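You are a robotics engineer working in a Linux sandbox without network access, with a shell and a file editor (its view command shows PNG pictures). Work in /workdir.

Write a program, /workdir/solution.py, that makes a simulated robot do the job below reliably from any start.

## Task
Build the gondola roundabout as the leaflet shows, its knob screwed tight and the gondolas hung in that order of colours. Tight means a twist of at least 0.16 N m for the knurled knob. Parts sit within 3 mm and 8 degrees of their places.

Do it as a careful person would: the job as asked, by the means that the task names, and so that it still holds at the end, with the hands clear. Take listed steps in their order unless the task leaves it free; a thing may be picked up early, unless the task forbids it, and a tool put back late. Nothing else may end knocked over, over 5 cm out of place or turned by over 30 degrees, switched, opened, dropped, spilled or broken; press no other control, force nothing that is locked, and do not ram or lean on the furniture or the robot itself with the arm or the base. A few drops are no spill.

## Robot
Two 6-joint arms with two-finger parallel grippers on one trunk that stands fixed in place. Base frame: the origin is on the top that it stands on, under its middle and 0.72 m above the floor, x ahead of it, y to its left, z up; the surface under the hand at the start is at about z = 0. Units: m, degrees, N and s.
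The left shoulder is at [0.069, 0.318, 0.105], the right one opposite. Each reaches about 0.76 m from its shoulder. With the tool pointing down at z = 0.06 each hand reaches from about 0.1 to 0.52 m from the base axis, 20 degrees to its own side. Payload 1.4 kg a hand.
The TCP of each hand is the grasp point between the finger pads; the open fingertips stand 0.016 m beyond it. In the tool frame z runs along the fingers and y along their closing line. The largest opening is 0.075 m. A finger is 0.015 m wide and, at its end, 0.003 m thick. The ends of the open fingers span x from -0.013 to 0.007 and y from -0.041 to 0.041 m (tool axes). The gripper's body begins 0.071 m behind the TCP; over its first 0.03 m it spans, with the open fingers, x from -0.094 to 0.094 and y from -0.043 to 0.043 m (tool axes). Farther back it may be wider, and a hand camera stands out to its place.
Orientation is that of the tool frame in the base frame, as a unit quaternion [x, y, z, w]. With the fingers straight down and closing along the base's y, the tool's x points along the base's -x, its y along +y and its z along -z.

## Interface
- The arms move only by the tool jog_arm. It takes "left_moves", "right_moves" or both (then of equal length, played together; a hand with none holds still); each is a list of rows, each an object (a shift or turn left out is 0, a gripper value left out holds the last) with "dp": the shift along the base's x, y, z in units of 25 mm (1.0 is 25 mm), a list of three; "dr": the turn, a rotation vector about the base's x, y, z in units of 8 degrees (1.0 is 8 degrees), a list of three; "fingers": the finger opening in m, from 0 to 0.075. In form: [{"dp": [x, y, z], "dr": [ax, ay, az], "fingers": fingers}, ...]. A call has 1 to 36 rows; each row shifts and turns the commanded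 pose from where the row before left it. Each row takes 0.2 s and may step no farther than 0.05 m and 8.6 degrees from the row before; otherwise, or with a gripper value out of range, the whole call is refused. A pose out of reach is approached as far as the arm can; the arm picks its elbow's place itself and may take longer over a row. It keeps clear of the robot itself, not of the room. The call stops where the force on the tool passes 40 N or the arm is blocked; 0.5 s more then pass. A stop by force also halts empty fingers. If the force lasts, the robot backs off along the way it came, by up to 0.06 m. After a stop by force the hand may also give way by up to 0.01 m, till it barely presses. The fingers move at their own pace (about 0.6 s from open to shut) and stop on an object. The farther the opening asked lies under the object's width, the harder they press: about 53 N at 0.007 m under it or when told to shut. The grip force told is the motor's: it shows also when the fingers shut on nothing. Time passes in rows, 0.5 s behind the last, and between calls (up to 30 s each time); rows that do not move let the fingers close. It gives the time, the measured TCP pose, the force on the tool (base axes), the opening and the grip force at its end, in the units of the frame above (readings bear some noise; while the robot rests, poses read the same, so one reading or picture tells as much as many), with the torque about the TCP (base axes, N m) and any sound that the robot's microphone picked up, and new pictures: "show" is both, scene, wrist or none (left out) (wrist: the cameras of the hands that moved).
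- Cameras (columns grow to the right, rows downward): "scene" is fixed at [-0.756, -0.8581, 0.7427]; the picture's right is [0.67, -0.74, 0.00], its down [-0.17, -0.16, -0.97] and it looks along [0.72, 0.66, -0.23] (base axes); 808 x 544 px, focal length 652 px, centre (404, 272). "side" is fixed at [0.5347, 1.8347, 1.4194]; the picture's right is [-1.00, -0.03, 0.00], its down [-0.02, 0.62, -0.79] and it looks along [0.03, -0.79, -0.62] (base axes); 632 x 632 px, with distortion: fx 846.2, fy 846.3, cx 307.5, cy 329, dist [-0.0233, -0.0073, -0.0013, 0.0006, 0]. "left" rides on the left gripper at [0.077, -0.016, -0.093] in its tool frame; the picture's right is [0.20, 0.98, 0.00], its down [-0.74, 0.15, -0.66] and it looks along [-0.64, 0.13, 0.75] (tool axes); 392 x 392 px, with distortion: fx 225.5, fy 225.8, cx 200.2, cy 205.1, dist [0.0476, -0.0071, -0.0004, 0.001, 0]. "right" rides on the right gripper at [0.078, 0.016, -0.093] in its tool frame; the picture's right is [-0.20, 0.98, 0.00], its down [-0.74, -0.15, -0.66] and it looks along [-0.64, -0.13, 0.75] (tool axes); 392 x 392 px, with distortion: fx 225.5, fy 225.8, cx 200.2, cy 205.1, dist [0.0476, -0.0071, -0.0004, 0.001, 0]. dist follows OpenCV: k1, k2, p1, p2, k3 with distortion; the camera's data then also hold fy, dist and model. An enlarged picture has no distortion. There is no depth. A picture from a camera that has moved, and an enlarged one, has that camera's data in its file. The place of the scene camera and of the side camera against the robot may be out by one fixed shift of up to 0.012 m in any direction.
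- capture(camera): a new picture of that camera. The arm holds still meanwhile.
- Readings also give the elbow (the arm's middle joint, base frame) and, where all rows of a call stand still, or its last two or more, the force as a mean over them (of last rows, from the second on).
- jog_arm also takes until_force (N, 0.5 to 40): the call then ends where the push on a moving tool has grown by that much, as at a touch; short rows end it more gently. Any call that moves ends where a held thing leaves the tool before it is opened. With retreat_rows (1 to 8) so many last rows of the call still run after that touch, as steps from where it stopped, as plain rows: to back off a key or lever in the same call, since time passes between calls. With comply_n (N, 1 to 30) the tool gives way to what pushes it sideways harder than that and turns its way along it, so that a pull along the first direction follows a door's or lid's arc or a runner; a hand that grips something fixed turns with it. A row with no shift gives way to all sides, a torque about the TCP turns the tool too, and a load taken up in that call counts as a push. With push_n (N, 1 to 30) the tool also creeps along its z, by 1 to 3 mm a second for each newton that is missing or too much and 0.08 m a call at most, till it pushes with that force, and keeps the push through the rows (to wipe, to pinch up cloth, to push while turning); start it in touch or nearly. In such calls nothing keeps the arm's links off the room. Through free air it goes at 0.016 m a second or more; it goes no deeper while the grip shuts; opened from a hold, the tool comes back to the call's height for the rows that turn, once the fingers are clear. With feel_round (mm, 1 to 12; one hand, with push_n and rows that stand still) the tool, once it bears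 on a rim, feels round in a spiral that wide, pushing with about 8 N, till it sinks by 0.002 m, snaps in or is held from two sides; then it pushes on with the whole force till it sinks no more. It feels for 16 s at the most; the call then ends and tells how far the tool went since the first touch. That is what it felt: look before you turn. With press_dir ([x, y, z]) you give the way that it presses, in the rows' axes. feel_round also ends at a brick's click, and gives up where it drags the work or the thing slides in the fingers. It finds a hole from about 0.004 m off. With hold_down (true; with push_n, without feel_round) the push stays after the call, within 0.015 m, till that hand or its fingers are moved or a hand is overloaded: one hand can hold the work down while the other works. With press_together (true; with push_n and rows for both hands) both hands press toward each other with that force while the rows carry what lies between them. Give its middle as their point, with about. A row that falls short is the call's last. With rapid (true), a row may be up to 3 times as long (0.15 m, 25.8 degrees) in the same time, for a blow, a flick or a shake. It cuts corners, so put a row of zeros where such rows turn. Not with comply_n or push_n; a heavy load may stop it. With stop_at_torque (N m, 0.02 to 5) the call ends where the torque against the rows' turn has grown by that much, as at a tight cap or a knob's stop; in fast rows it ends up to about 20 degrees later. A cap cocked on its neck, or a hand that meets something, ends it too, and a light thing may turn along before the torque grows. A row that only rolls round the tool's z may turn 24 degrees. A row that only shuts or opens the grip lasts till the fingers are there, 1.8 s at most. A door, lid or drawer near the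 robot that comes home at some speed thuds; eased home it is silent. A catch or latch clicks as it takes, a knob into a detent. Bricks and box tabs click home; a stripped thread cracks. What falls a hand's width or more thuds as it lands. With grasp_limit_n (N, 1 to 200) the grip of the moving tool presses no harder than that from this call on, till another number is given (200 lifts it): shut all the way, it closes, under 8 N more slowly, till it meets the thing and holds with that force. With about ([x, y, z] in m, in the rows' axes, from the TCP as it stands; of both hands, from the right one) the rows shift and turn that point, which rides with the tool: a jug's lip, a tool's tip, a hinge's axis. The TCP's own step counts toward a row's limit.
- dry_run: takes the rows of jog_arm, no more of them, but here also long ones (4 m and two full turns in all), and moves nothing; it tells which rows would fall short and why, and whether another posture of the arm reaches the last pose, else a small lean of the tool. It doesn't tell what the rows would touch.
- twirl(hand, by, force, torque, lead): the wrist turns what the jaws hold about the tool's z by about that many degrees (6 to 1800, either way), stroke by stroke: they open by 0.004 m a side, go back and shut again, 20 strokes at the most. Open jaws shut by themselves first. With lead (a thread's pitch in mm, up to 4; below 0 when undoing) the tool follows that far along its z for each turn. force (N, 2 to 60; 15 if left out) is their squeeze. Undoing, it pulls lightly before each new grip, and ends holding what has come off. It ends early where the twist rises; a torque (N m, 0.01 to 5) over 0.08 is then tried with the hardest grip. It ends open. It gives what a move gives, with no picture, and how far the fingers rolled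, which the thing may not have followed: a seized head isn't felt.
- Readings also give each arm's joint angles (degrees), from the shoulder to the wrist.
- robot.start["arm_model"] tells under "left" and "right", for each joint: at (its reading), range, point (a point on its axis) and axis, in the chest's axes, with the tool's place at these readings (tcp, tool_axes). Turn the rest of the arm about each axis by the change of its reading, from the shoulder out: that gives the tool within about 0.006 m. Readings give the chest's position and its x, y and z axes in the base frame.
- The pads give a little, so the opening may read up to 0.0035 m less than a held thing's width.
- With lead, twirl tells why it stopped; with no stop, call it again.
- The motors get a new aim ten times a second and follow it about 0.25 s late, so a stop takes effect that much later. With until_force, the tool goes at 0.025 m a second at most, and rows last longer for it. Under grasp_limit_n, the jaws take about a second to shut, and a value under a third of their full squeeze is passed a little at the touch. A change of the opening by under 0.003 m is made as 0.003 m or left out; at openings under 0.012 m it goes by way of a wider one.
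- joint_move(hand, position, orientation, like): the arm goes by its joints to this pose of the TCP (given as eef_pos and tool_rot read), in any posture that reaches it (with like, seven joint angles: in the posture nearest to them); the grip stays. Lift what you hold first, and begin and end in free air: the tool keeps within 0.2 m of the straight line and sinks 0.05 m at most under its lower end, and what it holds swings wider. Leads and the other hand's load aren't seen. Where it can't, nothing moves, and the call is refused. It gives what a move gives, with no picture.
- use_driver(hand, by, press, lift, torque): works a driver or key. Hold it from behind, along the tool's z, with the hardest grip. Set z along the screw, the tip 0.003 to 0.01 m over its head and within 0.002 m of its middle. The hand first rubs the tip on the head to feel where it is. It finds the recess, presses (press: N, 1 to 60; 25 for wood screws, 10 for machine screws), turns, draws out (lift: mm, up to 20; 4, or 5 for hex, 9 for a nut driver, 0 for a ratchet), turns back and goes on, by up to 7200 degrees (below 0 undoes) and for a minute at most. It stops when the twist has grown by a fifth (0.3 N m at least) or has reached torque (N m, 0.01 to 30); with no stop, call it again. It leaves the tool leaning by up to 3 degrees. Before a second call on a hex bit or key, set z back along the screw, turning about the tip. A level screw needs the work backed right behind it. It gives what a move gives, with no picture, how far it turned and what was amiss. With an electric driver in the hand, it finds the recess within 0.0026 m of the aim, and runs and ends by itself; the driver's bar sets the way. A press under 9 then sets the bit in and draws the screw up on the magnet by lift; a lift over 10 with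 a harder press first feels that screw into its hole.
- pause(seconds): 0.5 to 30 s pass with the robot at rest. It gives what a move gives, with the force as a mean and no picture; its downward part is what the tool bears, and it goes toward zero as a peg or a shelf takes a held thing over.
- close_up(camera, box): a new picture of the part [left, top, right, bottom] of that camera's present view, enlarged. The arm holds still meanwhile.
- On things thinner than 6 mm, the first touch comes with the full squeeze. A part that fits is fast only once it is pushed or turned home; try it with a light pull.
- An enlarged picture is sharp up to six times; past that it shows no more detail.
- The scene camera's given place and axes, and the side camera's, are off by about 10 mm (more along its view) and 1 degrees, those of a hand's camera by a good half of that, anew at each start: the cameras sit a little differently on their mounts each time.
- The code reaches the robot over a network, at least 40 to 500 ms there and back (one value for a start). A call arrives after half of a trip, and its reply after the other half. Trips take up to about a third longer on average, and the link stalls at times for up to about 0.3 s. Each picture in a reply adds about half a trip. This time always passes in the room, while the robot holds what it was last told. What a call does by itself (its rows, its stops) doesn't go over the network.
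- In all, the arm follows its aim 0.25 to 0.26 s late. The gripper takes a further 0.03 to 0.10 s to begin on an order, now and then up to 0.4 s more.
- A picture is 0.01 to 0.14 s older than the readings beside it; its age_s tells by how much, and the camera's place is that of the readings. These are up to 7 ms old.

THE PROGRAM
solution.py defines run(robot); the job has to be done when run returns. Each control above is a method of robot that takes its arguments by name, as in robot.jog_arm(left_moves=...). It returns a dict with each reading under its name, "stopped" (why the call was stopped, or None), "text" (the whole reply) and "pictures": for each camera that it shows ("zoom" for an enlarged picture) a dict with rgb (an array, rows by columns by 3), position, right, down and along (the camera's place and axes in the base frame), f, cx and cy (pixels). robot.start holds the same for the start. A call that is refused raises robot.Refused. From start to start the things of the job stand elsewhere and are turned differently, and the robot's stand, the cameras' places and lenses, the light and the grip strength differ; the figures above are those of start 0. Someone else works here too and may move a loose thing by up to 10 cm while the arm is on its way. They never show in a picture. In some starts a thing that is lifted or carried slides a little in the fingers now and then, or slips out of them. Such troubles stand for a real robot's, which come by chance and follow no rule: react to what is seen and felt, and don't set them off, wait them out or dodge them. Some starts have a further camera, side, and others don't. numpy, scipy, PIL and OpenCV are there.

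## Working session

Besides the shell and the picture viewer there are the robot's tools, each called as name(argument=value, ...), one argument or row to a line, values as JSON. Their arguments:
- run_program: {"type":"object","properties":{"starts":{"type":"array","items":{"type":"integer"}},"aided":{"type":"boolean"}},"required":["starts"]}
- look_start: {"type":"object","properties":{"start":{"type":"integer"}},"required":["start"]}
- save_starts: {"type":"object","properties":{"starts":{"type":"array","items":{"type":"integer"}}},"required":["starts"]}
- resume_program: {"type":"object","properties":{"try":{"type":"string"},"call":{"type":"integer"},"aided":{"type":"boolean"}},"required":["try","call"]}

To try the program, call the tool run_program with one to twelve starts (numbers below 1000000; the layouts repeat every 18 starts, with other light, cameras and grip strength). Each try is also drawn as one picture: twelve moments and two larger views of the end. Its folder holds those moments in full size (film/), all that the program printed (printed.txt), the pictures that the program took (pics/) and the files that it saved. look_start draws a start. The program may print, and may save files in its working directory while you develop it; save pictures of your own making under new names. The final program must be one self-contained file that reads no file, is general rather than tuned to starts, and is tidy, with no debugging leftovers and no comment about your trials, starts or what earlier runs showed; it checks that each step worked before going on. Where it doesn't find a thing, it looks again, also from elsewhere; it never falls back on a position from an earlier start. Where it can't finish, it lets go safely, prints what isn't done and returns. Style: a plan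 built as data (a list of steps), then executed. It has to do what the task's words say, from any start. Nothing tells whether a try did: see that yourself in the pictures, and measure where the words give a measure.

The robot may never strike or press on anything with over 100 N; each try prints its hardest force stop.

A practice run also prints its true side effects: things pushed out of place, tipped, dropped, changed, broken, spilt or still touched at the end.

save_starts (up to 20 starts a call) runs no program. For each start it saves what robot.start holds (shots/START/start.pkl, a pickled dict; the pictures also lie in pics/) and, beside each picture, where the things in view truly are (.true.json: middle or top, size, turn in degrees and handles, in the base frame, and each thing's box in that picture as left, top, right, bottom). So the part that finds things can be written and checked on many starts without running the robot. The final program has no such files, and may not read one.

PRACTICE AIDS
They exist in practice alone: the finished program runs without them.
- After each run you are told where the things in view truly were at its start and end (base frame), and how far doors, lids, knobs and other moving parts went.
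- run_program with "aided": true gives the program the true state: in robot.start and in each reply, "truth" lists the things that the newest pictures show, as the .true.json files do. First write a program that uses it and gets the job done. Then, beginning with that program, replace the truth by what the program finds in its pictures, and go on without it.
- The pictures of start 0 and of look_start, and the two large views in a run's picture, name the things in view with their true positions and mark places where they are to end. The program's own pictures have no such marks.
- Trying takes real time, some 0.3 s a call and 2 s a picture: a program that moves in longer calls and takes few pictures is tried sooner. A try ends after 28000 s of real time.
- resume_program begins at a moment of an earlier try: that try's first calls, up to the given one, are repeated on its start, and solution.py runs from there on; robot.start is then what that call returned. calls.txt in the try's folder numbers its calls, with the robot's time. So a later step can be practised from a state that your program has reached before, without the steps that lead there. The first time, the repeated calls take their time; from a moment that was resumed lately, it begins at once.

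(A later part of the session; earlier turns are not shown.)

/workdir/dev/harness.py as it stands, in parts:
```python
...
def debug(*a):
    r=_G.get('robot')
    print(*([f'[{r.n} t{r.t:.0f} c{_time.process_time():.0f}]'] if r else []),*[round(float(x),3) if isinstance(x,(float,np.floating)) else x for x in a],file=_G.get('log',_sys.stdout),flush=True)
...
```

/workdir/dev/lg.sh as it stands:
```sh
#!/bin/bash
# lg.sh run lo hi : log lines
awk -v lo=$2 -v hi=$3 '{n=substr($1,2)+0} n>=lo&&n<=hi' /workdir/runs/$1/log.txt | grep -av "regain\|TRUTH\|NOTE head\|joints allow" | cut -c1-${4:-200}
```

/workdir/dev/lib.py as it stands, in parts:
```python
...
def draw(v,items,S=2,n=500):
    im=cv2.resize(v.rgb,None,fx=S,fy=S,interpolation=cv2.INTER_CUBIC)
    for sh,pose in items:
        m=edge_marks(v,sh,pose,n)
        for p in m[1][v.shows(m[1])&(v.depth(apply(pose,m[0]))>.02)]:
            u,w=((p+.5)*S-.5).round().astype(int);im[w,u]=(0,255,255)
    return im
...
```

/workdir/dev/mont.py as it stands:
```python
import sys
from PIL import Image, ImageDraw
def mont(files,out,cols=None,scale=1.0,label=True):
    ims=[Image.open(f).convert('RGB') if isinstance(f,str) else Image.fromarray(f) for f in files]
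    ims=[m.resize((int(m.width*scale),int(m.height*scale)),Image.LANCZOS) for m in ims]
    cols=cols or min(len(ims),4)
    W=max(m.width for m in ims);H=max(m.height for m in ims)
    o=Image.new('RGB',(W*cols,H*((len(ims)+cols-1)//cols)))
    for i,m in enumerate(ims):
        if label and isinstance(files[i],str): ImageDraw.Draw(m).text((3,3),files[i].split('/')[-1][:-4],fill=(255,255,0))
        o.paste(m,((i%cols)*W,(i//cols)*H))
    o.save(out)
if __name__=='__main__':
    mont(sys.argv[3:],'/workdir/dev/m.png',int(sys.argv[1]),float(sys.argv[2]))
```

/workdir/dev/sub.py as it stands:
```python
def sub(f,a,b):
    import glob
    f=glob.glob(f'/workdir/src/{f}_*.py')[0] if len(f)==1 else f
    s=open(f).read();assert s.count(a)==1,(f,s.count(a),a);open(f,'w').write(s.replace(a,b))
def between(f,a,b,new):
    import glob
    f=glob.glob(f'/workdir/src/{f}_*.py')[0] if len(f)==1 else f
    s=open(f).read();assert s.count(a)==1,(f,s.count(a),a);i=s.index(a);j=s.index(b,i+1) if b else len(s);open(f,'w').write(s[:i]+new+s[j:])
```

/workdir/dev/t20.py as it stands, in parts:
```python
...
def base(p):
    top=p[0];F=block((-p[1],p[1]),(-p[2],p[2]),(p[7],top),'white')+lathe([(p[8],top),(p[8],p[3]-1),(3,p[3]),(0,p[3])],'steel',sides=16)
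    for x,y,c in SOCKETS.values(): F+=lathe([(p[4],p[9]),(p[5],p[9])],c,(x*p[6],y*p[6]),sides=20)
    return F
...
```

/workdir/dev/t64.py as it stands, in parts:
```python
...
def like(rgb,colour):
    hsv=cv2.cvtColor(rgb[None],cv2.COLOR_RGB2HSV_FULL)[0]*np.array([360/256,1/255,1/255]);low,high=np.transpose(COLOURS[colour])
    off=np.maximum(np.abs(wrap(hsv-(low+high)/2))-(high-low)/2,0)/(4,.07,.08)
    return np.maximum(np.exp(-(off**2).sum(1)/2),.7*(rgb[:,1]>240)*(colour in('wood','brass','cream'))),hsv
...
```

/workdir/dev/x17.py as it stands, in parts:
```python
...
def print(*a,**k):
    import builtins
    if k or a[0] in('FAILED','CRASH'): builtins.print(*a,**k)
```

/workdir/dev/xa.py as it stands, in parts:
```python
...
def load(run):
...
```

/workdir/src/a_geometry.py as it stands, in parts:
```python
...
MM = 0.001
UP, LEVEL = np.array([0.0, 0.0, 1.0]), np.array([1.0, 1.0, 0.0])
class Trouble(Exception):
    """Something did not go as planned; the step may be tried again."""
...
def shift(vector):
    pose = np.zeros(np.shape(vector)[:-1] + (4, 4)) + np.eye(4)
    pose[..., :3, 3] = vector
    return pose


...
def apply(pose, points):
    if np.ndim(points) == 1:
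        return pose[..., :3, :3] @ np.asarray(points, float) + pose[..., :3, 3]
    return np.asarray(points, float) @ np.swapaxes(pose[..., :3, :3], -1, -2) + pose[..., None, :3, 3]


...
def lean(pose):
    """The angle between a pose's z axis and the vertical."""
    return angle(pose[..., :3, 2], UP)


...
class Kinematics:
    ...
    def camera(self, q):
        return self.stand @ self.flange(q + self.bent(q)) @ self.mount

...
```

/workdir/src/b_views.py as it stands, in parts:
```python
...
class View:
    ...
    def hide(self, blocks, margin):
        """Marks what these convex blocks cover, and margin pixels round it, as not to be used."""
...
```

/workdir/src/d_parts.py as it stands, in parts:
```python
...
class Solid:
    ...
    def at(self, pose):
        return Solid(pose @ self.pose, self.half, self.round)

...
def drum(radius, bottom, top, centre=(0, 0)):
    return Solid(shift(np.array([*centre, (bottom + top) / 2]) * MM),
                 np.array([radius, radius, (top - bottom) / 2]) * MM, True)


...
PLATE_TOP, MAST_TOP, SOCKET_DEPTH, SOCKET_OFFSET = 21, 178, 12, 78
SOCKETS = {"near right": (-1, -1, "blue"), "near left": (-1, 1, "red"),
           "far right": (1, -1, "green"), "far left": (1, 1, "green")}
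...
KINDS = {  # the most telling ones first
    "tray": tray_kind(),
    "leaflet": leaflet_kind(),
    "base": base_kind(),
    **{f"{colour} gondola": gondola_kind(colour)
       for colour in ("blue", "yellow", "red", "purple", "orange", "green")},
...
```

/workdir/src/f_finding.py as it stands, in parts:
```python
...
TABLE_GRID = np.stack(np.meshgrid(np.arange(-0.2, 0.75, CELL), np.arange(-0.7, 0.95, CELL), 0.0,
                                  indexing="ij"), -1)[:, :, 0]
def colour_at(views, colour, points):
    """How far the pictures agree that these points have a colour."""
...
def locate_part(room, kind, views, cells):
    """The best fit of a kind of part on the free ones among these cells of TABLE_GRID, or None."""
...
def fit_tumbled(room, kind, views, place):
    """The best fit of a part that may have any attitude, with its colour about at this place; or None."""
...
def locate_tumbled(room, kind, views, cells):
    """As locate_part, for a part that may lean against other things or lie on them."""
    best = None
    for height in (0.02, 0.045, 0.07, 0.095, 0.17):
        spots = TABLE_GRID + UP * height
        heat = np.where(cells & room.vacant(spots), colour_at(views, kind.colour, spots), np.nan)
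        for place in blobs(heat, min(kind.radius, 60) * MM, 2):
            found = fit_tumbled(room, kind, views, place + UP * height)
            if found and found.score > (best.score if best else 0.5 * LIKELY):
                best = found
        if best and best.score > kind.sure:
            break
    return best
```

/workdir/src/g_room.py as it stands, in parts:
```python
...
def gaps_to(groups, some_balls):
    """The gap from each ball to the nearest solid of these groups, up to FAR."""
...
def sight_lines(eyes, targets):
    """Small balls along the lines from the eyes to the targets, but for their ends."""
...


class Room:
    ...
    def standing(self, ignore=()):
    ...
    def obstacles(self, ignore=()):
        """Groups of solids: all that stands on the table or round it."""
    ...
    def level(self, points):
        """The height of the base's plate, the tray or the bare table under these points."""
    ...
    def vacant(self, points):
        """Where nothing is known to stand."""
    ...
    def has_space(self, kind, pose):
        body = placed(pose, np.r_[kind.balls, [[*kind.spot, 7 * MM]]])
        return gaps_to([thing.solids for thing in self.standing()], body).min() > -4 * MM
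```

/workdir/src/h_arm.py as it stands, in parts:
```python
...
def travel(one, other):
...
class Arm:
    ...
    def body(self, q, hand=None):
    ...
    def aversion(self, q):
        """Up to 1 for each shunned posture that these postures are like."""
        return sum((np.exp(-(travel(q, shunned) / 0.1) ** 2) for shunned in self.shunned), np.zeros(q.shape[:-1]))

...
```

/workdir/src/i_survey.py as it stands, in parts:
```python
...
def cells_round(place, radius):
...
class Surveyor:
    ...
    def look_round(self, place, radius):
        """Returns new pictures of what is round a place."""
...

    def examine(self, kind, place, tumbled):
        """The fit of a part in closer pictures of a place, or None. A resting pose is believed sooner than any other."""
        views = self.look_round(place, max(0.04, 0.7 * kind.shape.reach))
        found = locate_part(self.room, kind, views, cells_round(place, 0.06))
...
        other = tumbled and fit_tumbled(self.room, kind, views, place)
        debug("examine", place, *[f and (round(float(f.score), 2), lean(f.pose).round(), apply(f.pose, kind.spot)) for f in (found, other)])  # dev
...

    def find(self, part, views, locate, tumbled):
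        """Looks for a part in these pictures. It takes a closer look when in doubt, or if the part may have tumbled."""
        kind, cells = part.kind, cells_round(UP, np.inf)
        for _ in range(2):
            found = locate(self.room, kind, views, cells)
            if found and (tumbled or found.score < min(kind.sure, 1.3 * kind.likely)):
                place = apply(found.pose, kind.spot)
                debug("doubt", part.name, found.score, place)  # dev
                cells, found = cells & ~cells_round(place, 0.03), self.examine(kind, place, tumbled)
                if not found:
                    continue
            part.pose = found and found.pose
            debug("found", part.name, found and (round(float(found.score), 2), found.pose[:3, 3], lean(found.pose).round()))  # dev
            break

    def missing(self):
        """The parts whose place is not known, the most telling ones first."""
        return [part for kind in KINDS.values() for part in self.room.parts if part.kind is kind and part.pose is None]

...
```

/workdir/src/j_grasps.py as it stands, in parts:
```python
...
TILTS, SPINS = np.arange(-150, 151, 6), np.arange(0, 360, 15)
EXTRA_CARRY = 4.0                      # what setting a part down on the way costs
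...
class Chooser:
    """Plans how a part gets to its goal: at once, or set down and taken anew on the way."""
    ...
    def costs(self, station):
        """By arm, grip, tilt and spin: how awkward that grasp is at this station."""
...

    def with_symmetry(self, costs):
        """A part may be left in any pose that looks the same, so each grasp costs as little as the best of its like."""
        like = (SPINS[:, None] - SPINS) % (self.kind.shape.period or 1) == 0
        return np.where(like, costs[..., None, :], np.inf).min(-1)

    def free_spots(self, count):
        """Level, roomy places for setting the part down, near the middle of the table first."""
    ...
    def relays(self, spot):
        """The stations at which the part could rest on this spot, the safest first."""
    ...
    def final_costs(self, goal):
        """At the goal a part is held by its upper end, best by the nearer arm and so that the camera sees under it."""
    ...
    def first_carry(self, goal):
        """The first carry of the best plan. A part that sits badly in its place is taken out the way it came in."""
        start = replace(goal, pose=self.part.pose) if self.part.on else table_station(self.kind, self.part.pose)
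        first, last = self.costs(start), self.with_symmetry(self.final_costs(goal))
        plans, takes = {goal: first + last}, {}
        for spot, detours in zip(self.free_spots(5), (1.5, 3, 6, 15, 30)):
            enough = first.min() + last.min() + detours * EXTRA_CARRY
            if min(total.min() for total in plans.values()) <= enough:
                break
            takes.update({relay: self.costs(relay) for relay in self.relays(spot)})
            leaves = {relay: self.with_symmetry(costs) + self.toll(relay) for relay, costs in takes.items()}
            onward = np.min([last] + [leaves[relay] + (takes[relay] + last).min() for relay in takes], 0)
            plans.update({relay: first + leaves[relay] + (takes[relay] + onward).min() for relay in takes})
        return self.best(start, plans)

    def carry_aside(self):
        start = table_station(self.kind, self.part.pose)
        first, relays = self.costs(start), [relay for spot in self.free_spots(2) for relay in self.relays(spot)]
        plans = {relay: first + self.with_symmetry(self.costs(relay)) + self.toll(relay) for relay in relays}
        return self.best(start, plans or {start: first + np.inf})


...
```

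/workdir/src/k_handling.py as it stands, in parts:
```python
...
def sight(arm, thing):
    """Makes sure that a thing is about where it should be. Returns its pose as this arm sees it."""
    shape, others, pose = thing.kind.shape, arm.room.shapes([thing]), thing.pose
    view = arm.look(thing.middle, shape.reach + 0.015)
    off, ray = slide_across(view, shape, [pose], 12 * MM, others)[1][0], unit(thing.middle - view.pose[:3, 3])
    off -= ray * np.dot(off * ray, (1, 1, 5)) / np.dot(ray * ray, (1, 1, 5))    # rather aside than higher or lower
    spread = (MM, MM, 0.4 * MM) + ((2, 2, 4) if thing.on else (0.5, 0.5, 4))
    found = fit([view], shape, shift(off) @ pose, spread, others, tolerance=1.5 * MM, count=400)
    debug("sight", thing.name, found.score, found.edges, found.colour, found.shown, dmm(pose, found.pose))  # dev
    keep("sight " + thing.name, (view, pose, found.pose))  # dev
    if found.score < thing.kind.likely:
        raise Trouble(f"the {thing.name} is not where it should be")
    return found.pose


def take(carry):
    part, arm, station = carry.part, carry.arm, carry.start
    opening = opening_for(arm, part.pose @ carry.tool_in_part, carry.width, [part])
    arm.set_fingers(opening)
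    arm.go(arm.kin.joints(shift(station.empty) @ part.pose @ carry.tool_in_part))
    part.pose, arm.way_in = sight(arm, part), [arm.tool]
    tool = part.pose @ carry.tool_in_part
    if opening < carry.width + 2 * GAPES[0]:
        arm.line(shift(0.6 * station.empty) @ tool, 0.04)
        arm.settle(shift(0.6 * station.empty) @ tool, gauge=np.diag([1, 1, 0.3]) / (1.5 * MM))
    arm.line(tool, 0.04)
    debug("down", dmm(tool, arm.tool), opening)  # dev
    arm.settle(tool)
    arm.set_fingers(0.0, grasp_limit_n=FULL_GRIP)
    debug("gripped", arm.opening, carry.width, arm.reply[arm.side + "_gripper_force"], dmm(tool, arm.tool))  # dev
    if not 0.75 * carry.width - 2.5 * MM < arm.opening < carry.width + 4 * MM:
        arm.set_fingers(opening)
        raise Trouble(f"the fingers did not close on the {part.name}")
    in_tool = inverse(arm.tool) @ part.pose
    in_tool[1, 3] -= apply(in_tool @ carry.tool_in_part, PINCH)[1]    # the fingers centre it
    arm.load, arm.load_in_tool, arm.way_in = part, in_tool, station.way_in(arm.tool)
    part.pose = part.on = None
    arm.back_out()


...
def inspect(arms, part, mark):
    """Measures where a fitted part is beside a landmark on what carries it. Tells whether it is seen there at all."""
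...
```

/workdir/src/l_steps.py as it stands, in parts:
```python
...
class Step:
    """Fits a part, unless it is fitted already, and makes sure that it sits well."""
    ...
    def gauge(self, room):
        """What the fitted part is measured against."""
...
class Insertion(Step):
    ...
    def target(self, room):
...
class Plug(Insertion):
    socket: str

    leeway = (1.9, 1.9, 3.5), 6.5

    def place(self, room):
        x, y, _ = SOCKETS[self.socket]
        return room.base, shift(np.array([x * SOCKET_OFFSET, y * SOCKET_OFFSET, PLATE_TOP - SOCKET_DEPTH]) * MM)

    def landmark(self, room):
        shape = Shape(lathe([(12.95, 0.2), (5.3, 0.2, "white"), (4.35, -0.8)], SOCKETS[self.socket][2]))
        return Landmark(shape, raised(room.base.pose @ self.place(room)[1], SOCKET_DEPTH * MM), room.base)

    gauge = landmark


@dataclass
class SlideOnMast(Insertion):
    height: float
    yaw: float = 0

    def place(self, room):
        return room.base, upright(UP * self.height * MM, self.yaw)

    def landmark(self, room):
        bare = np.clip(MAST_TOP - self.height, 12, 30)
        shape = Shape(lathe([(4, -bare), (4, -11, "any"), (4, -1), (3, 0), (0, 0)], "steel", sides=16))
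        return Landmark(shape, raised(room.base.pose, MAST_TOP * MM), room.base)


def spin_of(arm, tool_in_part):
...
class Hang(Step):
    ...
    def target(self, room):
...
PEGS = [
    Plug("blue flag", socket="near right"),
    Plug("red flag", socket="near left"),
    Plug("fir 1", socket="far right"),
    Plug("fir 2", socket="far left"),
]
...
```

```bash
cd /workdir/dev; python - <<'EOF'
from lib import *
B=load('../runs/041_start103/k0453_step.pkl');room=B.room;part=room.things['red flag']
for a in B.arms: a.shunned=[]
mark,goal=PEGS[1].target(room);ch=Chooser(room,B.arms,part);c=ch.final_costs(goal)
np.set_printoptions(precision=0,linewidth=250)
print(TILTS[10:42]*1.)
for k in (0,1):
    for sp in (0,90): print(k,sp,c[k,0][:,SPINS%180==sp].min(1)[10:42].clip(0,99))
R=ch.relays(next(ch.free_spots(1)));t=np.min([ch.costs(r) for r in R if lean(r.pose)>45],0)
for k in (0,1):
    for sp in (0,90): print('take',k,sp,t[k,0][:,SPINS%180==sp].min(1)[10:42].clip(0,99))
EOF
cd ..; dev/lg.sh 041_start103 2690 2950 170 | grep -av "stock\|measure\|down\|NOTE" | cut -d' ' -f1,4- | head -50
```

```text
[-90. -84. -78. -72. -66. -60. -54. -48. -42. -36. -30. -24. -18. -12.  -6.   0.   6.  12.  18.  24.  30.  36.  42.  48.  54.  60.  66.  72.  78.  84.  90.  96.]
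0 0 [99. 99. 99. 99. 99. 99. 99. 23. 25. 99. 99. 99.  9.  4.  1.  1.  1.  1.  1.  1.  1.  1.  1.  2. 99. 99. 99. 99. 99. 99. 99. 99.]
0 90 [99. 99. 99. 99. 24.  8. 11. 15. 18. 20. 16. 12.  8.  4.  1.  1.  1.  1.  1.  1.  1.  1.  2.  2.  3. 99. 99. 99. 99. 99. 99. 99.]
1 0 [99. 99. 99. 99. 99. 99. 99. 99. 99. 99. 99. 99. 99. 99. 99. 99. 99. 99. 99. 99. 99. 99. 99. 99. 99. 99. 99. 99. 99. 99. 99. 99.]
1 90 [99. 99. 99. 99. 99. 99. 99. 99. 99. 99. 99. 99. 99. 99. 99. 99. 99. 99. 99. 99. 16. 15. 25. 99. 99. 99. 99. 99. 99. 99. 99. 99.]
take 0 0 [ 4.  4.  4.  5.  5.  6.  6.  6.  7. 99. 99. 99. 99. 99. 99. 99. 99. 99. 99. 99. 99. 99. 99. 99.  8.  7.  7.  6.  5.  4.  4.  4.]
take 0 90 [99. 99. 99. 99. 99. 99. 99. 99. 99. 99. 99. 99. 99. 99. 99. 99. 99. 99. 99. 99. 99. 99. 99. 99. 99. 99. 99. 99. 99. 99. 99. 99.]
take 1 0 [ 4.  4.  5.  5.  6.  6.  6.  7.  7. 99. 99. 99. 99. 99. 99. 99. 99. 99. 99. 99. 99. 99. 99. 99.  8.  7.  6.  6.  5.  4.  4.  4.]
take 1 90 [99. 99. 99. 99. 99. 99. 99. 99. 99. 99. 99. 99. 99. 99. 99. 99. 99. 99. 99. 99. 99. 99. 99. 99. 99. 99. 99. 99. 99. 99. 99. 99.]
[2694   miss [ 1.313  1.081 15.918] 1.876
[2702   miss [ 0.154  0.461 -0.597] 2.485
[2708   miss [0.14  0.232 0.042] 0.409
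[2711 entered [ 0.573  0.282 -4.852] [-0.24, 0.12, 0.53] [-0.01, 0.02, -0.02]
[2712 low [0.14, 0.18, 0.85] mm [0.61, 0.33, 179.77] deg [0.66, 0.71, 0.46] [-0.01, 0.01, 0.0]
[2723 inspect red flag 0.614 0.919 2.077 [ 0.  0. -0.] [np.float64(-0.43), np.float64(-0.4)]
[2723   off [0.088 0.26  0.283] [ 0.636 -0.173  1.002]
[2723 ===== Recheck(step=Plug(name='fir 1', socket='far right')) 0
[2731 inspect fir 1 0.522 0.792 1.838 [ 0. -0. -0.] [np.float64(-0.5), np.float64(-0.46)]
[2731   off [-0.187  0.487  0.633] [-0.441 -0.22  -0.003]
[2731 ===== Recheck(step=Plug(name='fir 2', socket='far left')) 0
[2738 inspect fir 2 0.45 0.776 1.773 [ 0. -0. -0.] [np.float64(-0.46), np.float64(-0.31)]
[2738   off [-4.028 -4.146  0.357] [ 8.328 -7.753 -0.283]
[2745 inspect fir 2 0.513 0.774 1.819 [ 0.  0. -0.] [np.float64(-0.46), np.float64(-0.3)]
[2745   off [-4.123 -3.966  0.165] [ 8.881 -7.814 -0.334]
[2752 inspect fir 2 0.491 0.785 1.608 [ 0. -0.  0.] [np.float64(-0.53), np.float64(-0.49)]
[2752   off [-4.117 -3.926  0.235] [ 8.574 -7.683 -0.321]
[2752 carry fir 2 left grip 1 tilt -18 cost 13.357 3.645 (array([0.385, 0.223, 0.017]), array([0.002, 0.003, 1.   ]))
[2758 sight fir 2 0.0 0.0 0.0 0.0 [0.0, 0.0, 0.0] mm [0.0, 0.0, 0.0] deg
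[2758 TROUBLE the fir 2 is not where it should be
[2758 ===== Recheck(step=Plug(name='fir 2', socket='far left')) 1
[2829 inspect fir 2 0.497 0.674 1.873 [ 0. -0. -0.] [np.float64(-0.29), np.float64(-0.45)]
[2829   off [-3.351 -4.719  0.063] [ 7.395 -8.304 -0.198]
[2836 inspect fir 2 0.43 0.771 1.758 [ 0. -0.  0.] [np.float64(-0.42), np.float64(-0.41)]
[2836   off [-4.042 -4.011  0.117] [ 8.618 -7.716 -0.309]
[2842 inspect fir 2 0.496 0.734 1.781 [ 0. -0. -0.] [np.float64(-0.29), np.float64(-0.59)]
[2842   off [-3.974 -4.179  0.383] [ 7.863 -8.184 -0.244]
[2842 carry fir 2 left grip 1 tilt -54 cost 15.408 2.775 (array([0.385, 0.223, 0.017]), array([0.003, 0.002, 1.   ]))
[2847 sight fir 2 0.261 0.678 0.179 0.608 [-1.43, -1.19, 0.27] mm [0.24, 0.28, 0.08] deg
[2847 TROUBLE the fir 2 is not where it should be
[2847 ===== Recheck(step=Plug(name='fir 2', socket='far left')) 2
[2918 inspect fir 2 0.461 0.818 1.888 [ 0.  0. -0.] [np.float64(-0.4), np.float64(-0.42)]
[2918   off [-3.946 -4.49   0.252] [ 7.251 -7.889 -0.199]
[2925 inspect fir 2 0.459 0.82 1.954 [-0. -0.  0.] [np.float64(-0.28), np.float64(-0.21)]
[2925   off [-3.867 -3.842 -0.247] [ 7.836 -8.225 -0.226]
[2932 inspect fir 2 0.483 0.821 1.865 [ 0. -0. -0.] [np.float64(-0.42), np.float64(-0.25)]
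[2932   off [-4.1   -4.036  0.253] [ 8.451 -7.918 -0.291]
[2932 carry fir 2 left grip 1 tilt -54 cost 17.694 3.821 (array([0.385, 0.222, 0.017]), array([0.003, 0.001, 1.   ]))
[2938 sight fir 2 0.33 0.675 0.318 0.615 [0.34, -1.39, 0.33] mm [-0.19, -0.24, -0.06] deg
[2943 gripped 0.023 0.025 55.8 [-0.05, -0.36, -0.04] mm [-1.03, -0.2, -0.21] deg
[2946 DROP fir 2 [0.388 0.227 0.086] 2.283
[2948 TROUBLE the fir 2 was dropped for the test
[2948 FAILED Recheck(step=Plug(name='fir 2', socket='far left'))
```

```bash
cd /workdir; f(){ dev/lg.sh 041_start$1 $2 $3 200 | grep -av "stock\|measure\|down\|NOTE" | cut -d' ' -f1,4- | uniq | head -${4:-14}; echo; }; f 103 1478 1640; f 108 564 740; f 107 598 760; f 110 1531 1770 22;  grep -a "TRUTH moved" runs/041_start108/log.txt | grep ring | head -5; grep -a "TRUTH moved" runs/041_start107/log.txt | grep short | head -5; grep -a "TRUTH moved" runs/041_start110/log.txt | grep orange | head -5
```

```text
[1479 TROUBLE the wheel was dropped for the test
[1479 ===== SlideOnMast(name='wheel', height=142, yaw=-90) 1
[1539 doubt wheel 0.629 [ 0.353 -0.342  0.013]
[1550 examine [ 0.353 -0.342  0.013] (0.34, np.float64(1.0), array([ 0.353, -0.342,  0.015])) (0.51, np.float64(2.0), array([ 0.354, -0.341,  0.008]))
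[1550 found wheel (0.51, array([ 0.355, -0.341,  0.003]), np.float64(2.0))
[1550 carry wheel right grip 0 tilt 42 cost 12.239 2.028 (array([0.307, 0.144, 0.151]), array([0.003, 0.002, 1.   ]))
[1554 sight wheel 0.208 0.225 0.899 0.78 [2.77, -11.18, 4.64] mm [-0.01, -0.09, -0.71] deg
[1554 TROUBLE the wheel is not where it should be
[1554 ===== SlideOnMast(name='wheel', height=142, yaw=-90) 2
[1616 carry wheel right grip 0 tilt 42 cost 12.173 1.939 (array([0.306, 0.144, 0.151]), array([0.003, 0.002, 1.   ]))
[1620 sight wheel 0.627 0.639 0.976 0.75 [0.96, 3.64, 1.91] mm [0.16, 0.48, -0.21] deg
[1624 gripped 0.028 0.03 55.9 [-0.41, -0.49, 0.46] mm [0.3, -0.15, 0.06] deg
[1632   miss [-1.552 -6.602 14.685] 0.995

[565 TROUBLE the ring was dropped for the test
[565 ===== SlideOnMast(name='ring', height=133, yaw=0) 1
[636 doubt ring 0.621 [0.373 0.197 0.012]
[646 examine [0.373 0.197 0.012] (0.52, np.float64(0.0), array([0.371, 0.199, 0.015])) (0.55, np.float64(169.0), array([0.371, 0.199, 0.016]))
[646 found ring (0.52, array([0.371, 0.199, 0.011]), np.float64(0.0))
[646 carry ring left grip 0 tilt 36 cost 2.927 1.436 (array([0.31 , 0.348, 0.151]), array([ 0.005, -0.001,  1.   ]))
[650 sight ring 0.0 0.0 0.0 0.0 [0.0, 0.0, 0.0] mm [0.0, 0.0, 0.0] deg
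[650 TROUBLE the ring is not where it should be
[650 ===== SlideOnMast(name='ring', height=133, yaw=0) 2
[718 doubt ring 0.473 [0.372 0.197 0.011]
[728 examine [0.372 0.197 0.011] (0.55, np.float64(0.0), array([0.372, 0.198, 0.014])) (0.61, np.float64(10.0), array([0.372, 0.197, 0.013]))
[728 found ring (0.55, array([0.372, 0.198, 0.009]), np.float64(0.0))
[728 carry ring left grip 0 tilt 24 cost 3.732 2.046 (array([0.31 , 0.349, 0.151]), array([ 0.005, -0.001,  1.   ]))
[733 sight ring 0.704 0.827 0.802 1.275 [0.58, 1.51, -1.07] mm [-0.19, 0.61, -0.0] deg

[599 TROUBLE the short sleeve was dropped for the test
[599 ===== SlideOnMast(name='short sleeve', height=109, yaw=0) 1
[660 doubt short sleeve 0.642 [0.393 0.207 0.021]
[670 examine [0.393 0.207 0.021] (0.48, np.float64(0.0), array([0.392, 0.202, 0.021])) (0.61, np.float64(154.0), array([0.401, 0.203, 0.009]))
[670 found short sleeve (0.61, array([0.396, 0.203, 0.02 ]), np.float64(154.0))
[670 carry short sleeve left grip 0 tilt -150 cost inf inf (array([0.306, 0.348, 0.151]), array([ 0.005, -0.002,  1.   ]))
[670 TROUBLE the short sleeve could not be gripped where it was
[670 ===== SlideOnMast(name='short sleeve', height=109, yaw=0) 2
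[733 doubt short sleeve 0.669 [0.393 0.204 0.018]
[743 examine [0.393 0.204 0.018] (0.7, np.float64(0.0), array([0.394, 0.202, 0.018])) (0.74, np.float64(175.0), array([0.395, 0.202, 0.018]))
[743 found short sleeve (0.7, array([0.394, 0.202, 0.006]), np.float64(0.0))
[743 carry short sleeve left grip 0 tilt 42 cost 3.382 1.223 (array([0.306, 0.348, 0.151]), array([ 0.005, -0.002,  1.   ]))
[748 sight short sleeve 0.896 0.901 0.994 0.838 [0.59, 1.28, 0.18] mm [-0.26, 0.14, -0.0] deg
[752 gripped 0.018 0.02 51.7 [-0.43, -0.19, -0.0] mm [0.25, -0.03, 0.16] deg

[1532 TROUBLE the orange gondola was dropped for the test
[1532 ===== Hang(name='orange gondola', fork=4) 1
[1594 doubt orange gondola 0.387 [0.668 0.344 0.017]
[1605 examine [0.668 0.344 0.017] (0.66, np.float64(90.0), array([0.669, 0.341, 0.013])) (0.66, np.float64(89.0), array([0.669, 0.341, 0.013]))
[1605 found orange gondola (0.66, array([0.679, 0.316, 0.013]), np.float64(90.0))
[1605 carry orange gondola left grip 0 tilt -150 cost inf inf (array([0.429, 0.186, 0.102]), array([-0.046, -0.004,  0.999]))
[1605 TROUBLE the orange gondola could not be gripped where it was
[1605 ===== Hang(name='orange gondola', fork=4) 2
[1666 doubt orange gondola 0.206 [0.683 0.33  0.017]
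[1675 examine [0.683 0.33  0.017] (0.31, np.float64(88.0), array([0.671, 0.324, 0.019])) (0.65, np.float64(89.0), array([0.669, 0.341, 0.015]))
[1675 found orange gondola (0.65, array([0.679, 0.316, 0.015]), np.float64(89.0))
[1675 carry orange gondola left grip 0 tilt -150 cost inf inf (array([0.429, 0.187, 0.102]), array([-0.045, -0.004,  0.999]))
[1675 push 5.355 left [ 0.743  0.    -0.669] [-0.473 -0.707 -0.525] [-0.034 -0.034  0.   ]
[1683 TROUBLE the orange gondola could not be gripped where it was
[1683 ===== Hang(name='orange gondola', fork=4) 3
[1746 doubt orange gondola 0.51 [0.671 0.331 0.016]
[1755 examine [0.671 0.331 0.016] (0.61, np.float64(89.0), array([0.671, 0.329, 0.016])) (0.73, np.float64(90.0), array([0.671, 0.329, 0.016]))
[1755 found orange gondola (0.73, array([0.695, 0.316, 0.016]), np.float64(90.0))
[1755 carry orange gondola left grip 0 tilt -48 cost 10.53 1.701 (array([ 0.29 , -0.04 ,  0.009]), array([0., 0., 1.]))
[1760 sight orange gondola 0.857 0.875 0.974 1.228 [-1.08, 3.98, -0.65] mm [0.1, 0.17, 1.0] deg
[1768 gripped 0.014 0.016 50.3 [0.17, -0.99, 0.66] mm [0.18, 0.05, -0.04] deg

[563 t1320 c57] TRUTH moved bearing ring [0.234, -0.013, 0.047] [0.373, 0.197, 0.253] 140.0 12
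[564 t1322 c57] TRUTH moved bearing ring [0.373, 0.197, 0.253] [0.373, 0.196, 0.014] 141.0 0
[741 t1756 c71] TRUTH moved bearing ring [0.369, 0.197, 0.049] [0.355, 0.325, 0.278] 122.0 18
[742 t1758 c71] TRUTH moved bearing ring [0.355, 0.325, 0.278] [0.312, 0.347, 0.213] 121.0 1
[597 t1161 c76] TRUTH moved short mast sleeve [0.213, -0.227, 0.053] [0.398, 0.202, 0.219] -84.0 1
[598 t1162 c76] TRUTH moved short mast sleeve [0.398, 0.202, 0.219] [0.397, 0.202, 0.021] -84.0 0
[755 t1486 c97] TRUTH moved short mast sleeve [0.395, 0.202, 0.056] [0.375, 0.309, 0.242] -73.0 8
[756 t1488 c97] TRUTH moved short mast sleeve [0.375, 0.309, 0.242] [0.311, 0.348, 0.22] -64.0 0
[774 t1512 c98] TRUTH moved short mast sleeve [0.311, 0.345, 0.194] [0.31, 0.345, 0.131] -64.0 0
[1530 t3342 c146] TRUTH moved orange gondola [0.503, 0.375, 0.079] [0.479, 0.233, 0.144] -103.0 3
[1531 t3344 c146] TRUTH moved orange gondola [0.479, 0.233, 0.144] [0.659, 0.34, 0.019] -159.0 90
[1532 t3345 c146] TRUTH moved orange gondola [0.659, 0.34, 0.019] [0.672, 0.345, 0.017] -159.0 90
[1771 t3978 c183] TRUTH moved orange gondola [0.663, 0.327, 0.044] [0.594, 0.291, 0.221] -120.0 89
[1772 t3983 c183] TRUTH moved orange gondola [0.594, 0.291, 0.221] [0.399, 0.016, 0.184] 152.0 45
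```

```bash
cd /workdir/dev; python - <<'EOF'
from lib import *
ims=[]
for p in ('041_start108/k0650_sight_ring','041_start103/k2758_sight_fir_2','041_start103/k2847_sight_fir_2'):
    v,pose,f=load(f'../runs/{p}.pkl');im=draw(v,[(KINDS[p.split('sight_')[1].rstrip('_2')].shape,pose)],1);im[v.clear==0]=im[v.clear==0]*.7+(76,0,0);ims.append(cv2.resize(im,(400,400)));print(v.clear.mean())
cv2.imwrite('m.png',np.hstack(ims)[...,::-1])
EOF
```

```text
1.0
0.8590756455643482
0.6966953873386089
```

View /workdir/dev/m.png

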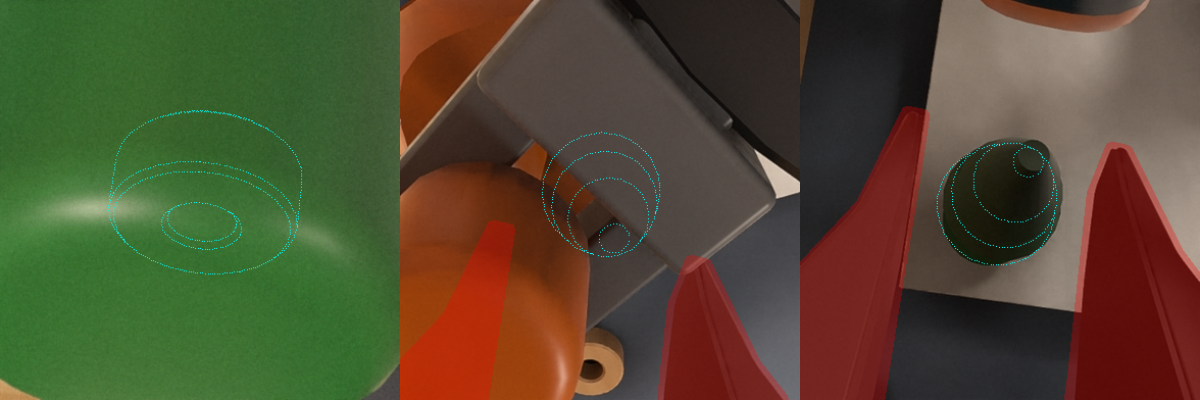

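```bash
cd /workdir/dev && python - <<'EOF'
from sub import *
sub('g','''        return gaps_to([thing.solids for thing in self.standing()], body).min() > -4 * MM
''','''        return (gaps_to([thing.solids for thing in self.standing()], body).min() > -4 * MM
                and (body[:, 2] - self.level(body[:, :3])).min() > -7 * MM)
''')
between('i','''    def examine(self''','''    def missing(self)''','''    def examine(self, kind, place, tumbled):
        """The fit of a part in closer pictures of a place, or None. A resting pose is believed sooner than any other."""
        views = self.look_round(place, max(0.04, 0.7 * kind.shape.reach))
        found = locate_part(self.room, kind, views, cells_round(place, 0.06))
        found = found if found and found.score > kind.likely else None
        other = tumbled and fit_tumbled(self.room, kind, self.views, place)
        debug("examine", place, *[f and (round(float(f.score), 2), lean(f.pose).round(), apply(f.pose, kind.spot)) for f in (found, other)])  # dev
        return other if other and other.score > 1.15 * (found.score if found else kind.likely) else found

    def find(self, part, views, locate, tumbled):
        """Looks for a part in these pictures. In doubt it takes a closer look, the sooner if the part may have tumbled."""
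        kind, cells = part.kind, cells_round(UP, np.inf)
        for _ in range(2):
            found = locate(self.room, kind, views, cells)
            if found and found.score < (0.6 if tumbled else min(kind.sure, 1.3 * kind.likely)):
                place = apply(found.pose, kind.spot)
                debug("doubt", part.name, found.score, place)  # dev
                cells, found = cells & ~cells_round(place, 0.03), self.examine(kind, place, tumbled)
                if not found:
                    continue
            part.pose = found and found.pose
            debug("found", part.name, found and (round(float(found.score), 2), found.pose[:3, 3], lean(found.pose).round()))  # dev
            break

''')
sub('h','''        """Up to 1 for each shunned posture that these postures are like."""
        return sum((np.exp(-(travel(q, shunned) / 0.1) ** 2) for shunned in self.shunned), np.zeros(q.shape[:-1]))''','''        """The square of the number of shunned postures that these postures are like."""
        return sum((np.exp(-(travel(q, shunned) / 0.1) ** 2) for shunned in self.shunned), np.zeros(q.shape[:-1])) ** 2''')
sub('j','''    def with_symmetry(self, costs):''','''    def start_costs(self, start):
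        """A part is taken best so that nothing stands between it and the hand's camera."""
        costs = self.costs(start)
        for own, arm in zip(costs, self.arms):
            able = np.isfinite(own)
            eyes = apply(shift(start.empty) @ start.pose @ self.tools[able], arm.kin.camera_in_tool[:3, 3])
            own[able] += 5 * (gaps_to(self.room.obstacles(self.ignore), sight_lines(eyes, self.part.middle)) < -4 * MM).any(1)
        return costs

    def with_symmetry(self, costs):''')
sub('j','first, last = self.costs(start), self.with','first, last = self.start_costs(start), self.with')
sub('j','first, relays = self.costs(start), [','first, relays = self.start_costs(start), [')
sub('k','''    if found.score < thing.kind.likely:
        raise Trouble(f"the {thing.name} is not where it should be")
    return found.pose
''','''    if found.score < thing.kind.likely:
        raise Trouble(f"the {thing.name} is not where it should be")
    return found.pose
''')
sub('k','''    part.pose, arm.way_in = sight(arm, part), [arm.tool]
    tool = part.pose @ carry.tool_in_part
''','''    with suppress(Trouble if part.on else ()):    # a fitted part has just been inspected
        part.pose = sight(arm, part)
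    tool, arm.way_in = part.pose @ carry.tool_in_part, [arm.tool]
''')
EOF
cat t22.py; cat > t69.py <<'EOF'
from lib import *
import lib;lib.debug=lambda *a:None
S={int(d.split('start')[-1])%18:d for d in sorted(glob.glob('/workdir/runs/039_start*')+glob.glob('/workdir/runs/04[01]_start*')) if '115' not in d}
for lay in sorted(S)[int(sys.argv[1])::2]:
    B=load(sorted(glob.glob(S[lay]+'/k*_step.pkl'))[0]);room=B.room;o=[]
    for step in PEGS:
        part=room.things[step.name];mark,goal=step.target(room);p=part.pose;part.pose=None;ch=Chooser(room,B.arms,part)
        t=np.min([ch.costs(r) for s in ch.free_spots(1) for r in ch.relays(s) if lean(r.pose)>45],0);c=ch.with_symmetry(ch.final_costs(goal));raw=ch.with_symmetry(ch.costs(goal))
        k=np.unravel_index((t+c).argmin(),c.shape);o.append('%s g%d %4d %3.0f+%3.0f |'%('LR'[k[0]],k[1],TILTS[k[2]],t[k],raw[k]));part.pose=goal.pose
    print(lay,room.base.pose[:2,3].round(2),*o,flush=True)
EOF
(python t69.py 0 > o0.txt 2>&1 &  python t69.py 1 > o1.txt 2>&1; wait); cat o0.txt o1.txt
```

```text
from lib import *
import io
from lib import _G
def goals(room):
    G={}
    for step in PLAN:
        if isinstance(step,(Tighten,Recheck)): continue
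        carrier,seat=step.place(room)
        if isinstance(step,Hang):
            fork=G['wheel'][0]@turn(2,-60*step.fork);P=fork@shift(step.SEAT);G[step.name]=(P,Station(P,fork[:3,:3]@(36*step.OUT+step.LIFT),UP*.025,.006))
        else:
            mark=step.landmark(room);P=room.base.pose@seat;depth=mark.pose[2,3]-P[2,3];above=UP*(min(depth,.036)+.018);G[step.name]=(P,Station(raised(P,max(depth-.036,0)),above,above))
    return G
def found(s):
    S=load(f'/workdir/dev/found{s}.pkl');room=S.room;room.unseen=[]
    for a in S.arms: a.shunned=[];a.way_in=[]
    if room.things['fir 2'].pose is None:
        t=[t for t in truth(s) if t['tilt']==102][0];P=turn(2,{5:2,11:5}[s])@turn(1,102);room.things['fir 2'].pose=shift(np.array(t['centre'])+{5:(.013,.003,0),11:(0,0,0)}[s]-apply(P,UP*.0345))@P
    return S
def upto(s,name):
    S=found(s);G=goals(S.room)
    for n,(P,g) in G.items():
        if n==name: return S,S.room.things[n],g
        S.room.things[n].pose=P
def ranges(c):
    return ['%s g%d %s'%('LR'[a],g,' '.join('%d:%.0f'%(t,v) for t,v in zip(TILTS,c[a,g].min(-1)) if np.isfinite(v))) for a in range(2) for g in range(c.shape[1]) if np.isfinite(c[a,g]).any()]
if __name__=='__main__':
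  for s in map(int,sys.argv[1:]):
    S=found(s);room=S.room;t0=time.time();out=[]
    for n,(final,goal) in goals(room).items():
        part=room.things[n];o=[];worst=0
        for i in range(6):
            _G['log']=io.StringIO()
            try:c=next_carry(room,S.arms,part,goal)
            except Trouble: o.append('NONE');worst=99;break
            g=[int(x[0]) for x in np.nonzero((grasps_of(c.part.kind)[0]==c.tool_in_part).all((-1,-2)))]
            o.append('%s%s%s%s:%.0f(%.0f)'%('' if c.part is part else 'ASIDE '+c.part.name+' ',c.arm.side[0],'' if g[0]==0 else 'g%d/'%g[0],TILTS[g[1]],c.cost,Chooser(room,[c.arm],c.part).costs(c.start)[(0,*g)]));worst=max(worst,c.cost)
            if c.end is goal:break
            c.part.pose=c.end.pose
        part.pose=final;part.on=room.base
        if worst>8: out.append(n+' '+' '.join(o))
    print(s,'%.0fs'%(time.time()-t0),' | '.join(out),flush=True)
0 [0.31 0.35] L g0 -150 inf+inf | L g0  -66   6+  6 | L g1  -54   4+  3 | L g1  -54   4+ 15 |
2 [0.36 0.15] L g0   66   5+  2 | L g0   66   5+  2 | L g1   60   8+  3 | L g1   60   8+  3 |
4 [0.32 0.14] L g0   66   6+  2 | L g0 -150 inf+inf | L g1   60   8+  3 | L g1   60   8+  2 |
6 [0.37 0.29] L g0   66   6+  2 | L g0   66   6+  2 | L g1   60   8+  2 | L g1   60   8+  3 |
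8 [0.36 0.2 ] L g0   60   6+  1 | L g0   66   5+  2 | L g1   60   8+  2 | L g1   60   8+  3 |
10 [0.36 0.2 ] L g0   66   6+  2 | L g0   66   6+  1 | L g1   60   8+  2 | L g1   60   8+  5 |
12 [0.31 0.15] L g0   66   6+  2 | L g0  -42   6+ 10 | L g1   60   8+  3 | L g1   60   8+  5 |
14 [0.35 0.19] L g0   66   6+  2 | L g0   66   6+  1 | L g1   60   8+  3 | L g0   60   4+ 13 |
16 [0.29 0.35] L g0 -150 inf+inf | L g0  -42   7+  2 | L g1  -54   2+  3 | L g1  -54   2+  5 |
1 [0.26 0.2 ] L g0   60   7+  3 | L g0 -150 inf+inf | L g1  -54   3+  3 | L g1  -48  26+ 13 |
3 [0.27 0.19] L g0   60   7+  2 | L g0 -150 inf+inf | L g1  -54   3+  3 | L g0 -150 inf+inf |
5 [0.27 0.2 ] L g0   60   7+  2 | L g0 -150 inf+inf | L g1  -54   2+  3 | L g0 -150 inf+inf |
7 [0.35 0.15] L g0   66   6+  2 | L g0   66   6+  2 | L g1   60   8+  3 | L g1   60   8+  2 |
9 [0.26 0.2 ] L g0   60  10+  2 | L g0 -150 inf+inf | R g1  -54   5+  4 | L g0 -150 inf+inf |
11 [0.26 0.19] L g0   60   8+  2 | L g0 -150 inf+inf | L g1  -54   3+  3 | L g0 -150 inf+inf |
13 [0.31 0.15] L g0   66   7+  2 | L g0  -48   6+ 10 | L g1   60   8+  3 | L g1   60   8+  3 |
15 [0.27 0.15] R g0   66   7+  3 | L g0 -150 inf+inf | L g1  -54   3+  4 | L g1  -54   3+  6 |
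17 [0.31 0.35] L g0 -150 inf+inf | L g0  -66   6+  4 | L g1  -54   2+  3 | L g1   60  18+  4 |
```

```bash
cd /workdir/dev && python - <<'EOF'
from sub import *
sub('l','''    gauge = landmark
''','''    gauge = landmark

    def fit(self, room, arms, part):
        """A lying peg that is awkward to bring to its socket is first stood in a free one, and taken anew from there."""
        def cost(plug):
            chooser = Chooser(room, arms, part, [other for other in room.parts if not other.on])
            return chooser.first_carry(plug.target(room)[1]).cost + 3 * EXTRA_CARRY * (plug != self)

        if lean(part.pose) > 45:
            others = [replace(self, socket=socket) for socket in SOCKETS if socket != self.socket]
            best = min([self] + [plug for plug in others if room.vacant(apply(plug.landmark(room).pose, UP * 0.02))], key=cost)
            debug("socket", best)  # dev
            if best != self:
                Step.fit(best, room, arms, part)
                inspect(arms, part, best.gauge(room))
        return super().fit(room, arms, part)
''')
sub('l','''    Plug("fir 1", socket="far right"),
    Plug("fir 2", socket="far left"),''','''    Plug("fir 1", socket="far left"),
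    Plug("fir 2", socket="far right"),''')
sub('f','''    """As locate_part, for a part that may lean against other things or lie on them."""
    best = None
    for height in (0.02, 0.045, 0.07, 0.095, 0.17):
        spots = TABLE_GRID + UP * height
        heat = np.where(cells & room.vacant(spots), colour_at(views, kind.colour, spots), np.nan)
''','''    """As locate_part, for a part that may lean against other things or lie on them."""
    best, blanked = None, [copy.copy(view) for view in views]
    alike = [solid for thing in room.standing() if thing.kind.colour == kind.colour for solid in thing.solids]
    alike += [drum(11, PLATE_TOP, PLATE_TOP, (x * SOCKET_OFFSET, y * SOCKET_OFFSET)).at(room.base.pose)
              for x, y, colour in SOCKETS.values() if colour == kind.colour]
    for view in blanked:
        view.clear = view.clear.copy()
        view.hide([solid.corners for solid in alike], 2)
    for height in (0.02, 0.045, 0.07, 0.095, 0.17):
        spots = TABLE_GRID + UP * height
        heat = np.where(cells & room.vacant(spots), colour_at(blanked, kind.colour, spots), np.nan)
''')
EOF
cat > t69.py <<'EOF'
from lib import *
import lib;lib.debug=lambda *a:None
S={int(d.split('start')[-1])%18:d for d in sorted(glob.glob('/workdir/runs/039_start*')+glob.glob('/workdir/runs/04[01]_start*')) if '115' not in d}
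for lay in sorted(S)[int(sys.argv[1])::2]:
    B=load(sorted(glob.glob(S[lay]+'/k*_step.pkl'))[0]);room=B.room;o=[];t0=time.time();arms=B.arms
    for self in PEGS:
        part=room.things[self.name];mark,goal=self.target(room);part.pose=None;ch=Chooser(room,B.arms,part)
        part.pose=[r for s in ch.free_spots(1) for r in ch.relays(s) if lean(r.pose)>45][0].pose
        def cost(plug):
            chooser = Chooser(room, arms, part, [other for other in room.parts if not other.on])
            return chooser.first_carry(plug.target(room)[1]).cost + 3 * EXTRA_CARRY * (plug != self)
        others = [replace(self, socket=socket) for socket in SOCKETS if socket != self.socket]
        o+=['%.0f'%cost(p) for p in [self] + [plug for plug in others if room.vacant(apply(plug.landmark(room).pose, UP * 0.02))]]+['|'];part.pose=goal.pose;part.on=room.base
    print(lay,room.base.pose[:2,3].round(2),*o,'%.0fs'%(time.time()-t0),flush=True)
EOF
(python t69.py 0 > o0.txt 2>&1 &  python t69.py 1 > o1.txt 2>&1; wait); cat o0.txt o1.txt
```

```text
0 [0.31 0.35] 54 40 40 41 | 28 65 41 | 24 36 | 24 | 21s
2 [0.36 0.15] 18 30 30 30 | 18 62 30 | 17 29 | 17 | 22s
4 [0.32 0.14] 15 56 33 33 | 44 55 33 | 18 31 | 19 | 24s
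6 [0.37 0.29] 19 31 31 31 | 19 63 31 | 17 29 | 17 | 23s
8 [0.36 0.2 ] 11 30 30 30 | 18 62 30 | 17 29 | 17 | 23s
10 [0.36 0.2 ] 19 30 31 31 | 18 63 31 | 17 29 | 17 | 23s
12 [0.31 0.15] 16 56 32 32 | 44 64 32 | 17 30 | 18 | 22s
14 [0.35 0.19] 18 31 32 31 | 19 64 31 | 17 30 | 18 | 20s
16 [0.29 0.35] 43 35 33 34 | 23 55 34 | 18 29 | 17 | 23s
1 [0.26 0.2 ] 21 64 37 37 | 52 53 37 | 23 35 | 23 | 25s
3 [0.27 0.19] 21 66 38 38 | 54 53 38 | 22 34 | 22 | 25s
5 [0.27 0.2 ] 21 65 33 33 | 53 52 33 | 20 32 | 20 | 25s
7 [0.35 0.15] 15 31 31 31 | 19 63 31 | 17 29 | 17 | 23s
9 [0.26 0.2 ] 25 69 37 37 | 57 54 37 | 18 30 | 18 | 25s
11 [0.26 0.19] 22 66 38 38 | 54 53 38 | 22 34 | 22 | 24s
13 [0.31 0.15] 17 54 33 33 | 42 65 33 | 18 31 | 19 | 22s
15 [0.27 0.15] 19 65 37 37 | 53 65 37 | 19 31 | 19 | 22s
17 [0.31 0.35] 55 35 39 39 | 23 67 39 | 20 31 | 19 | 22s
```

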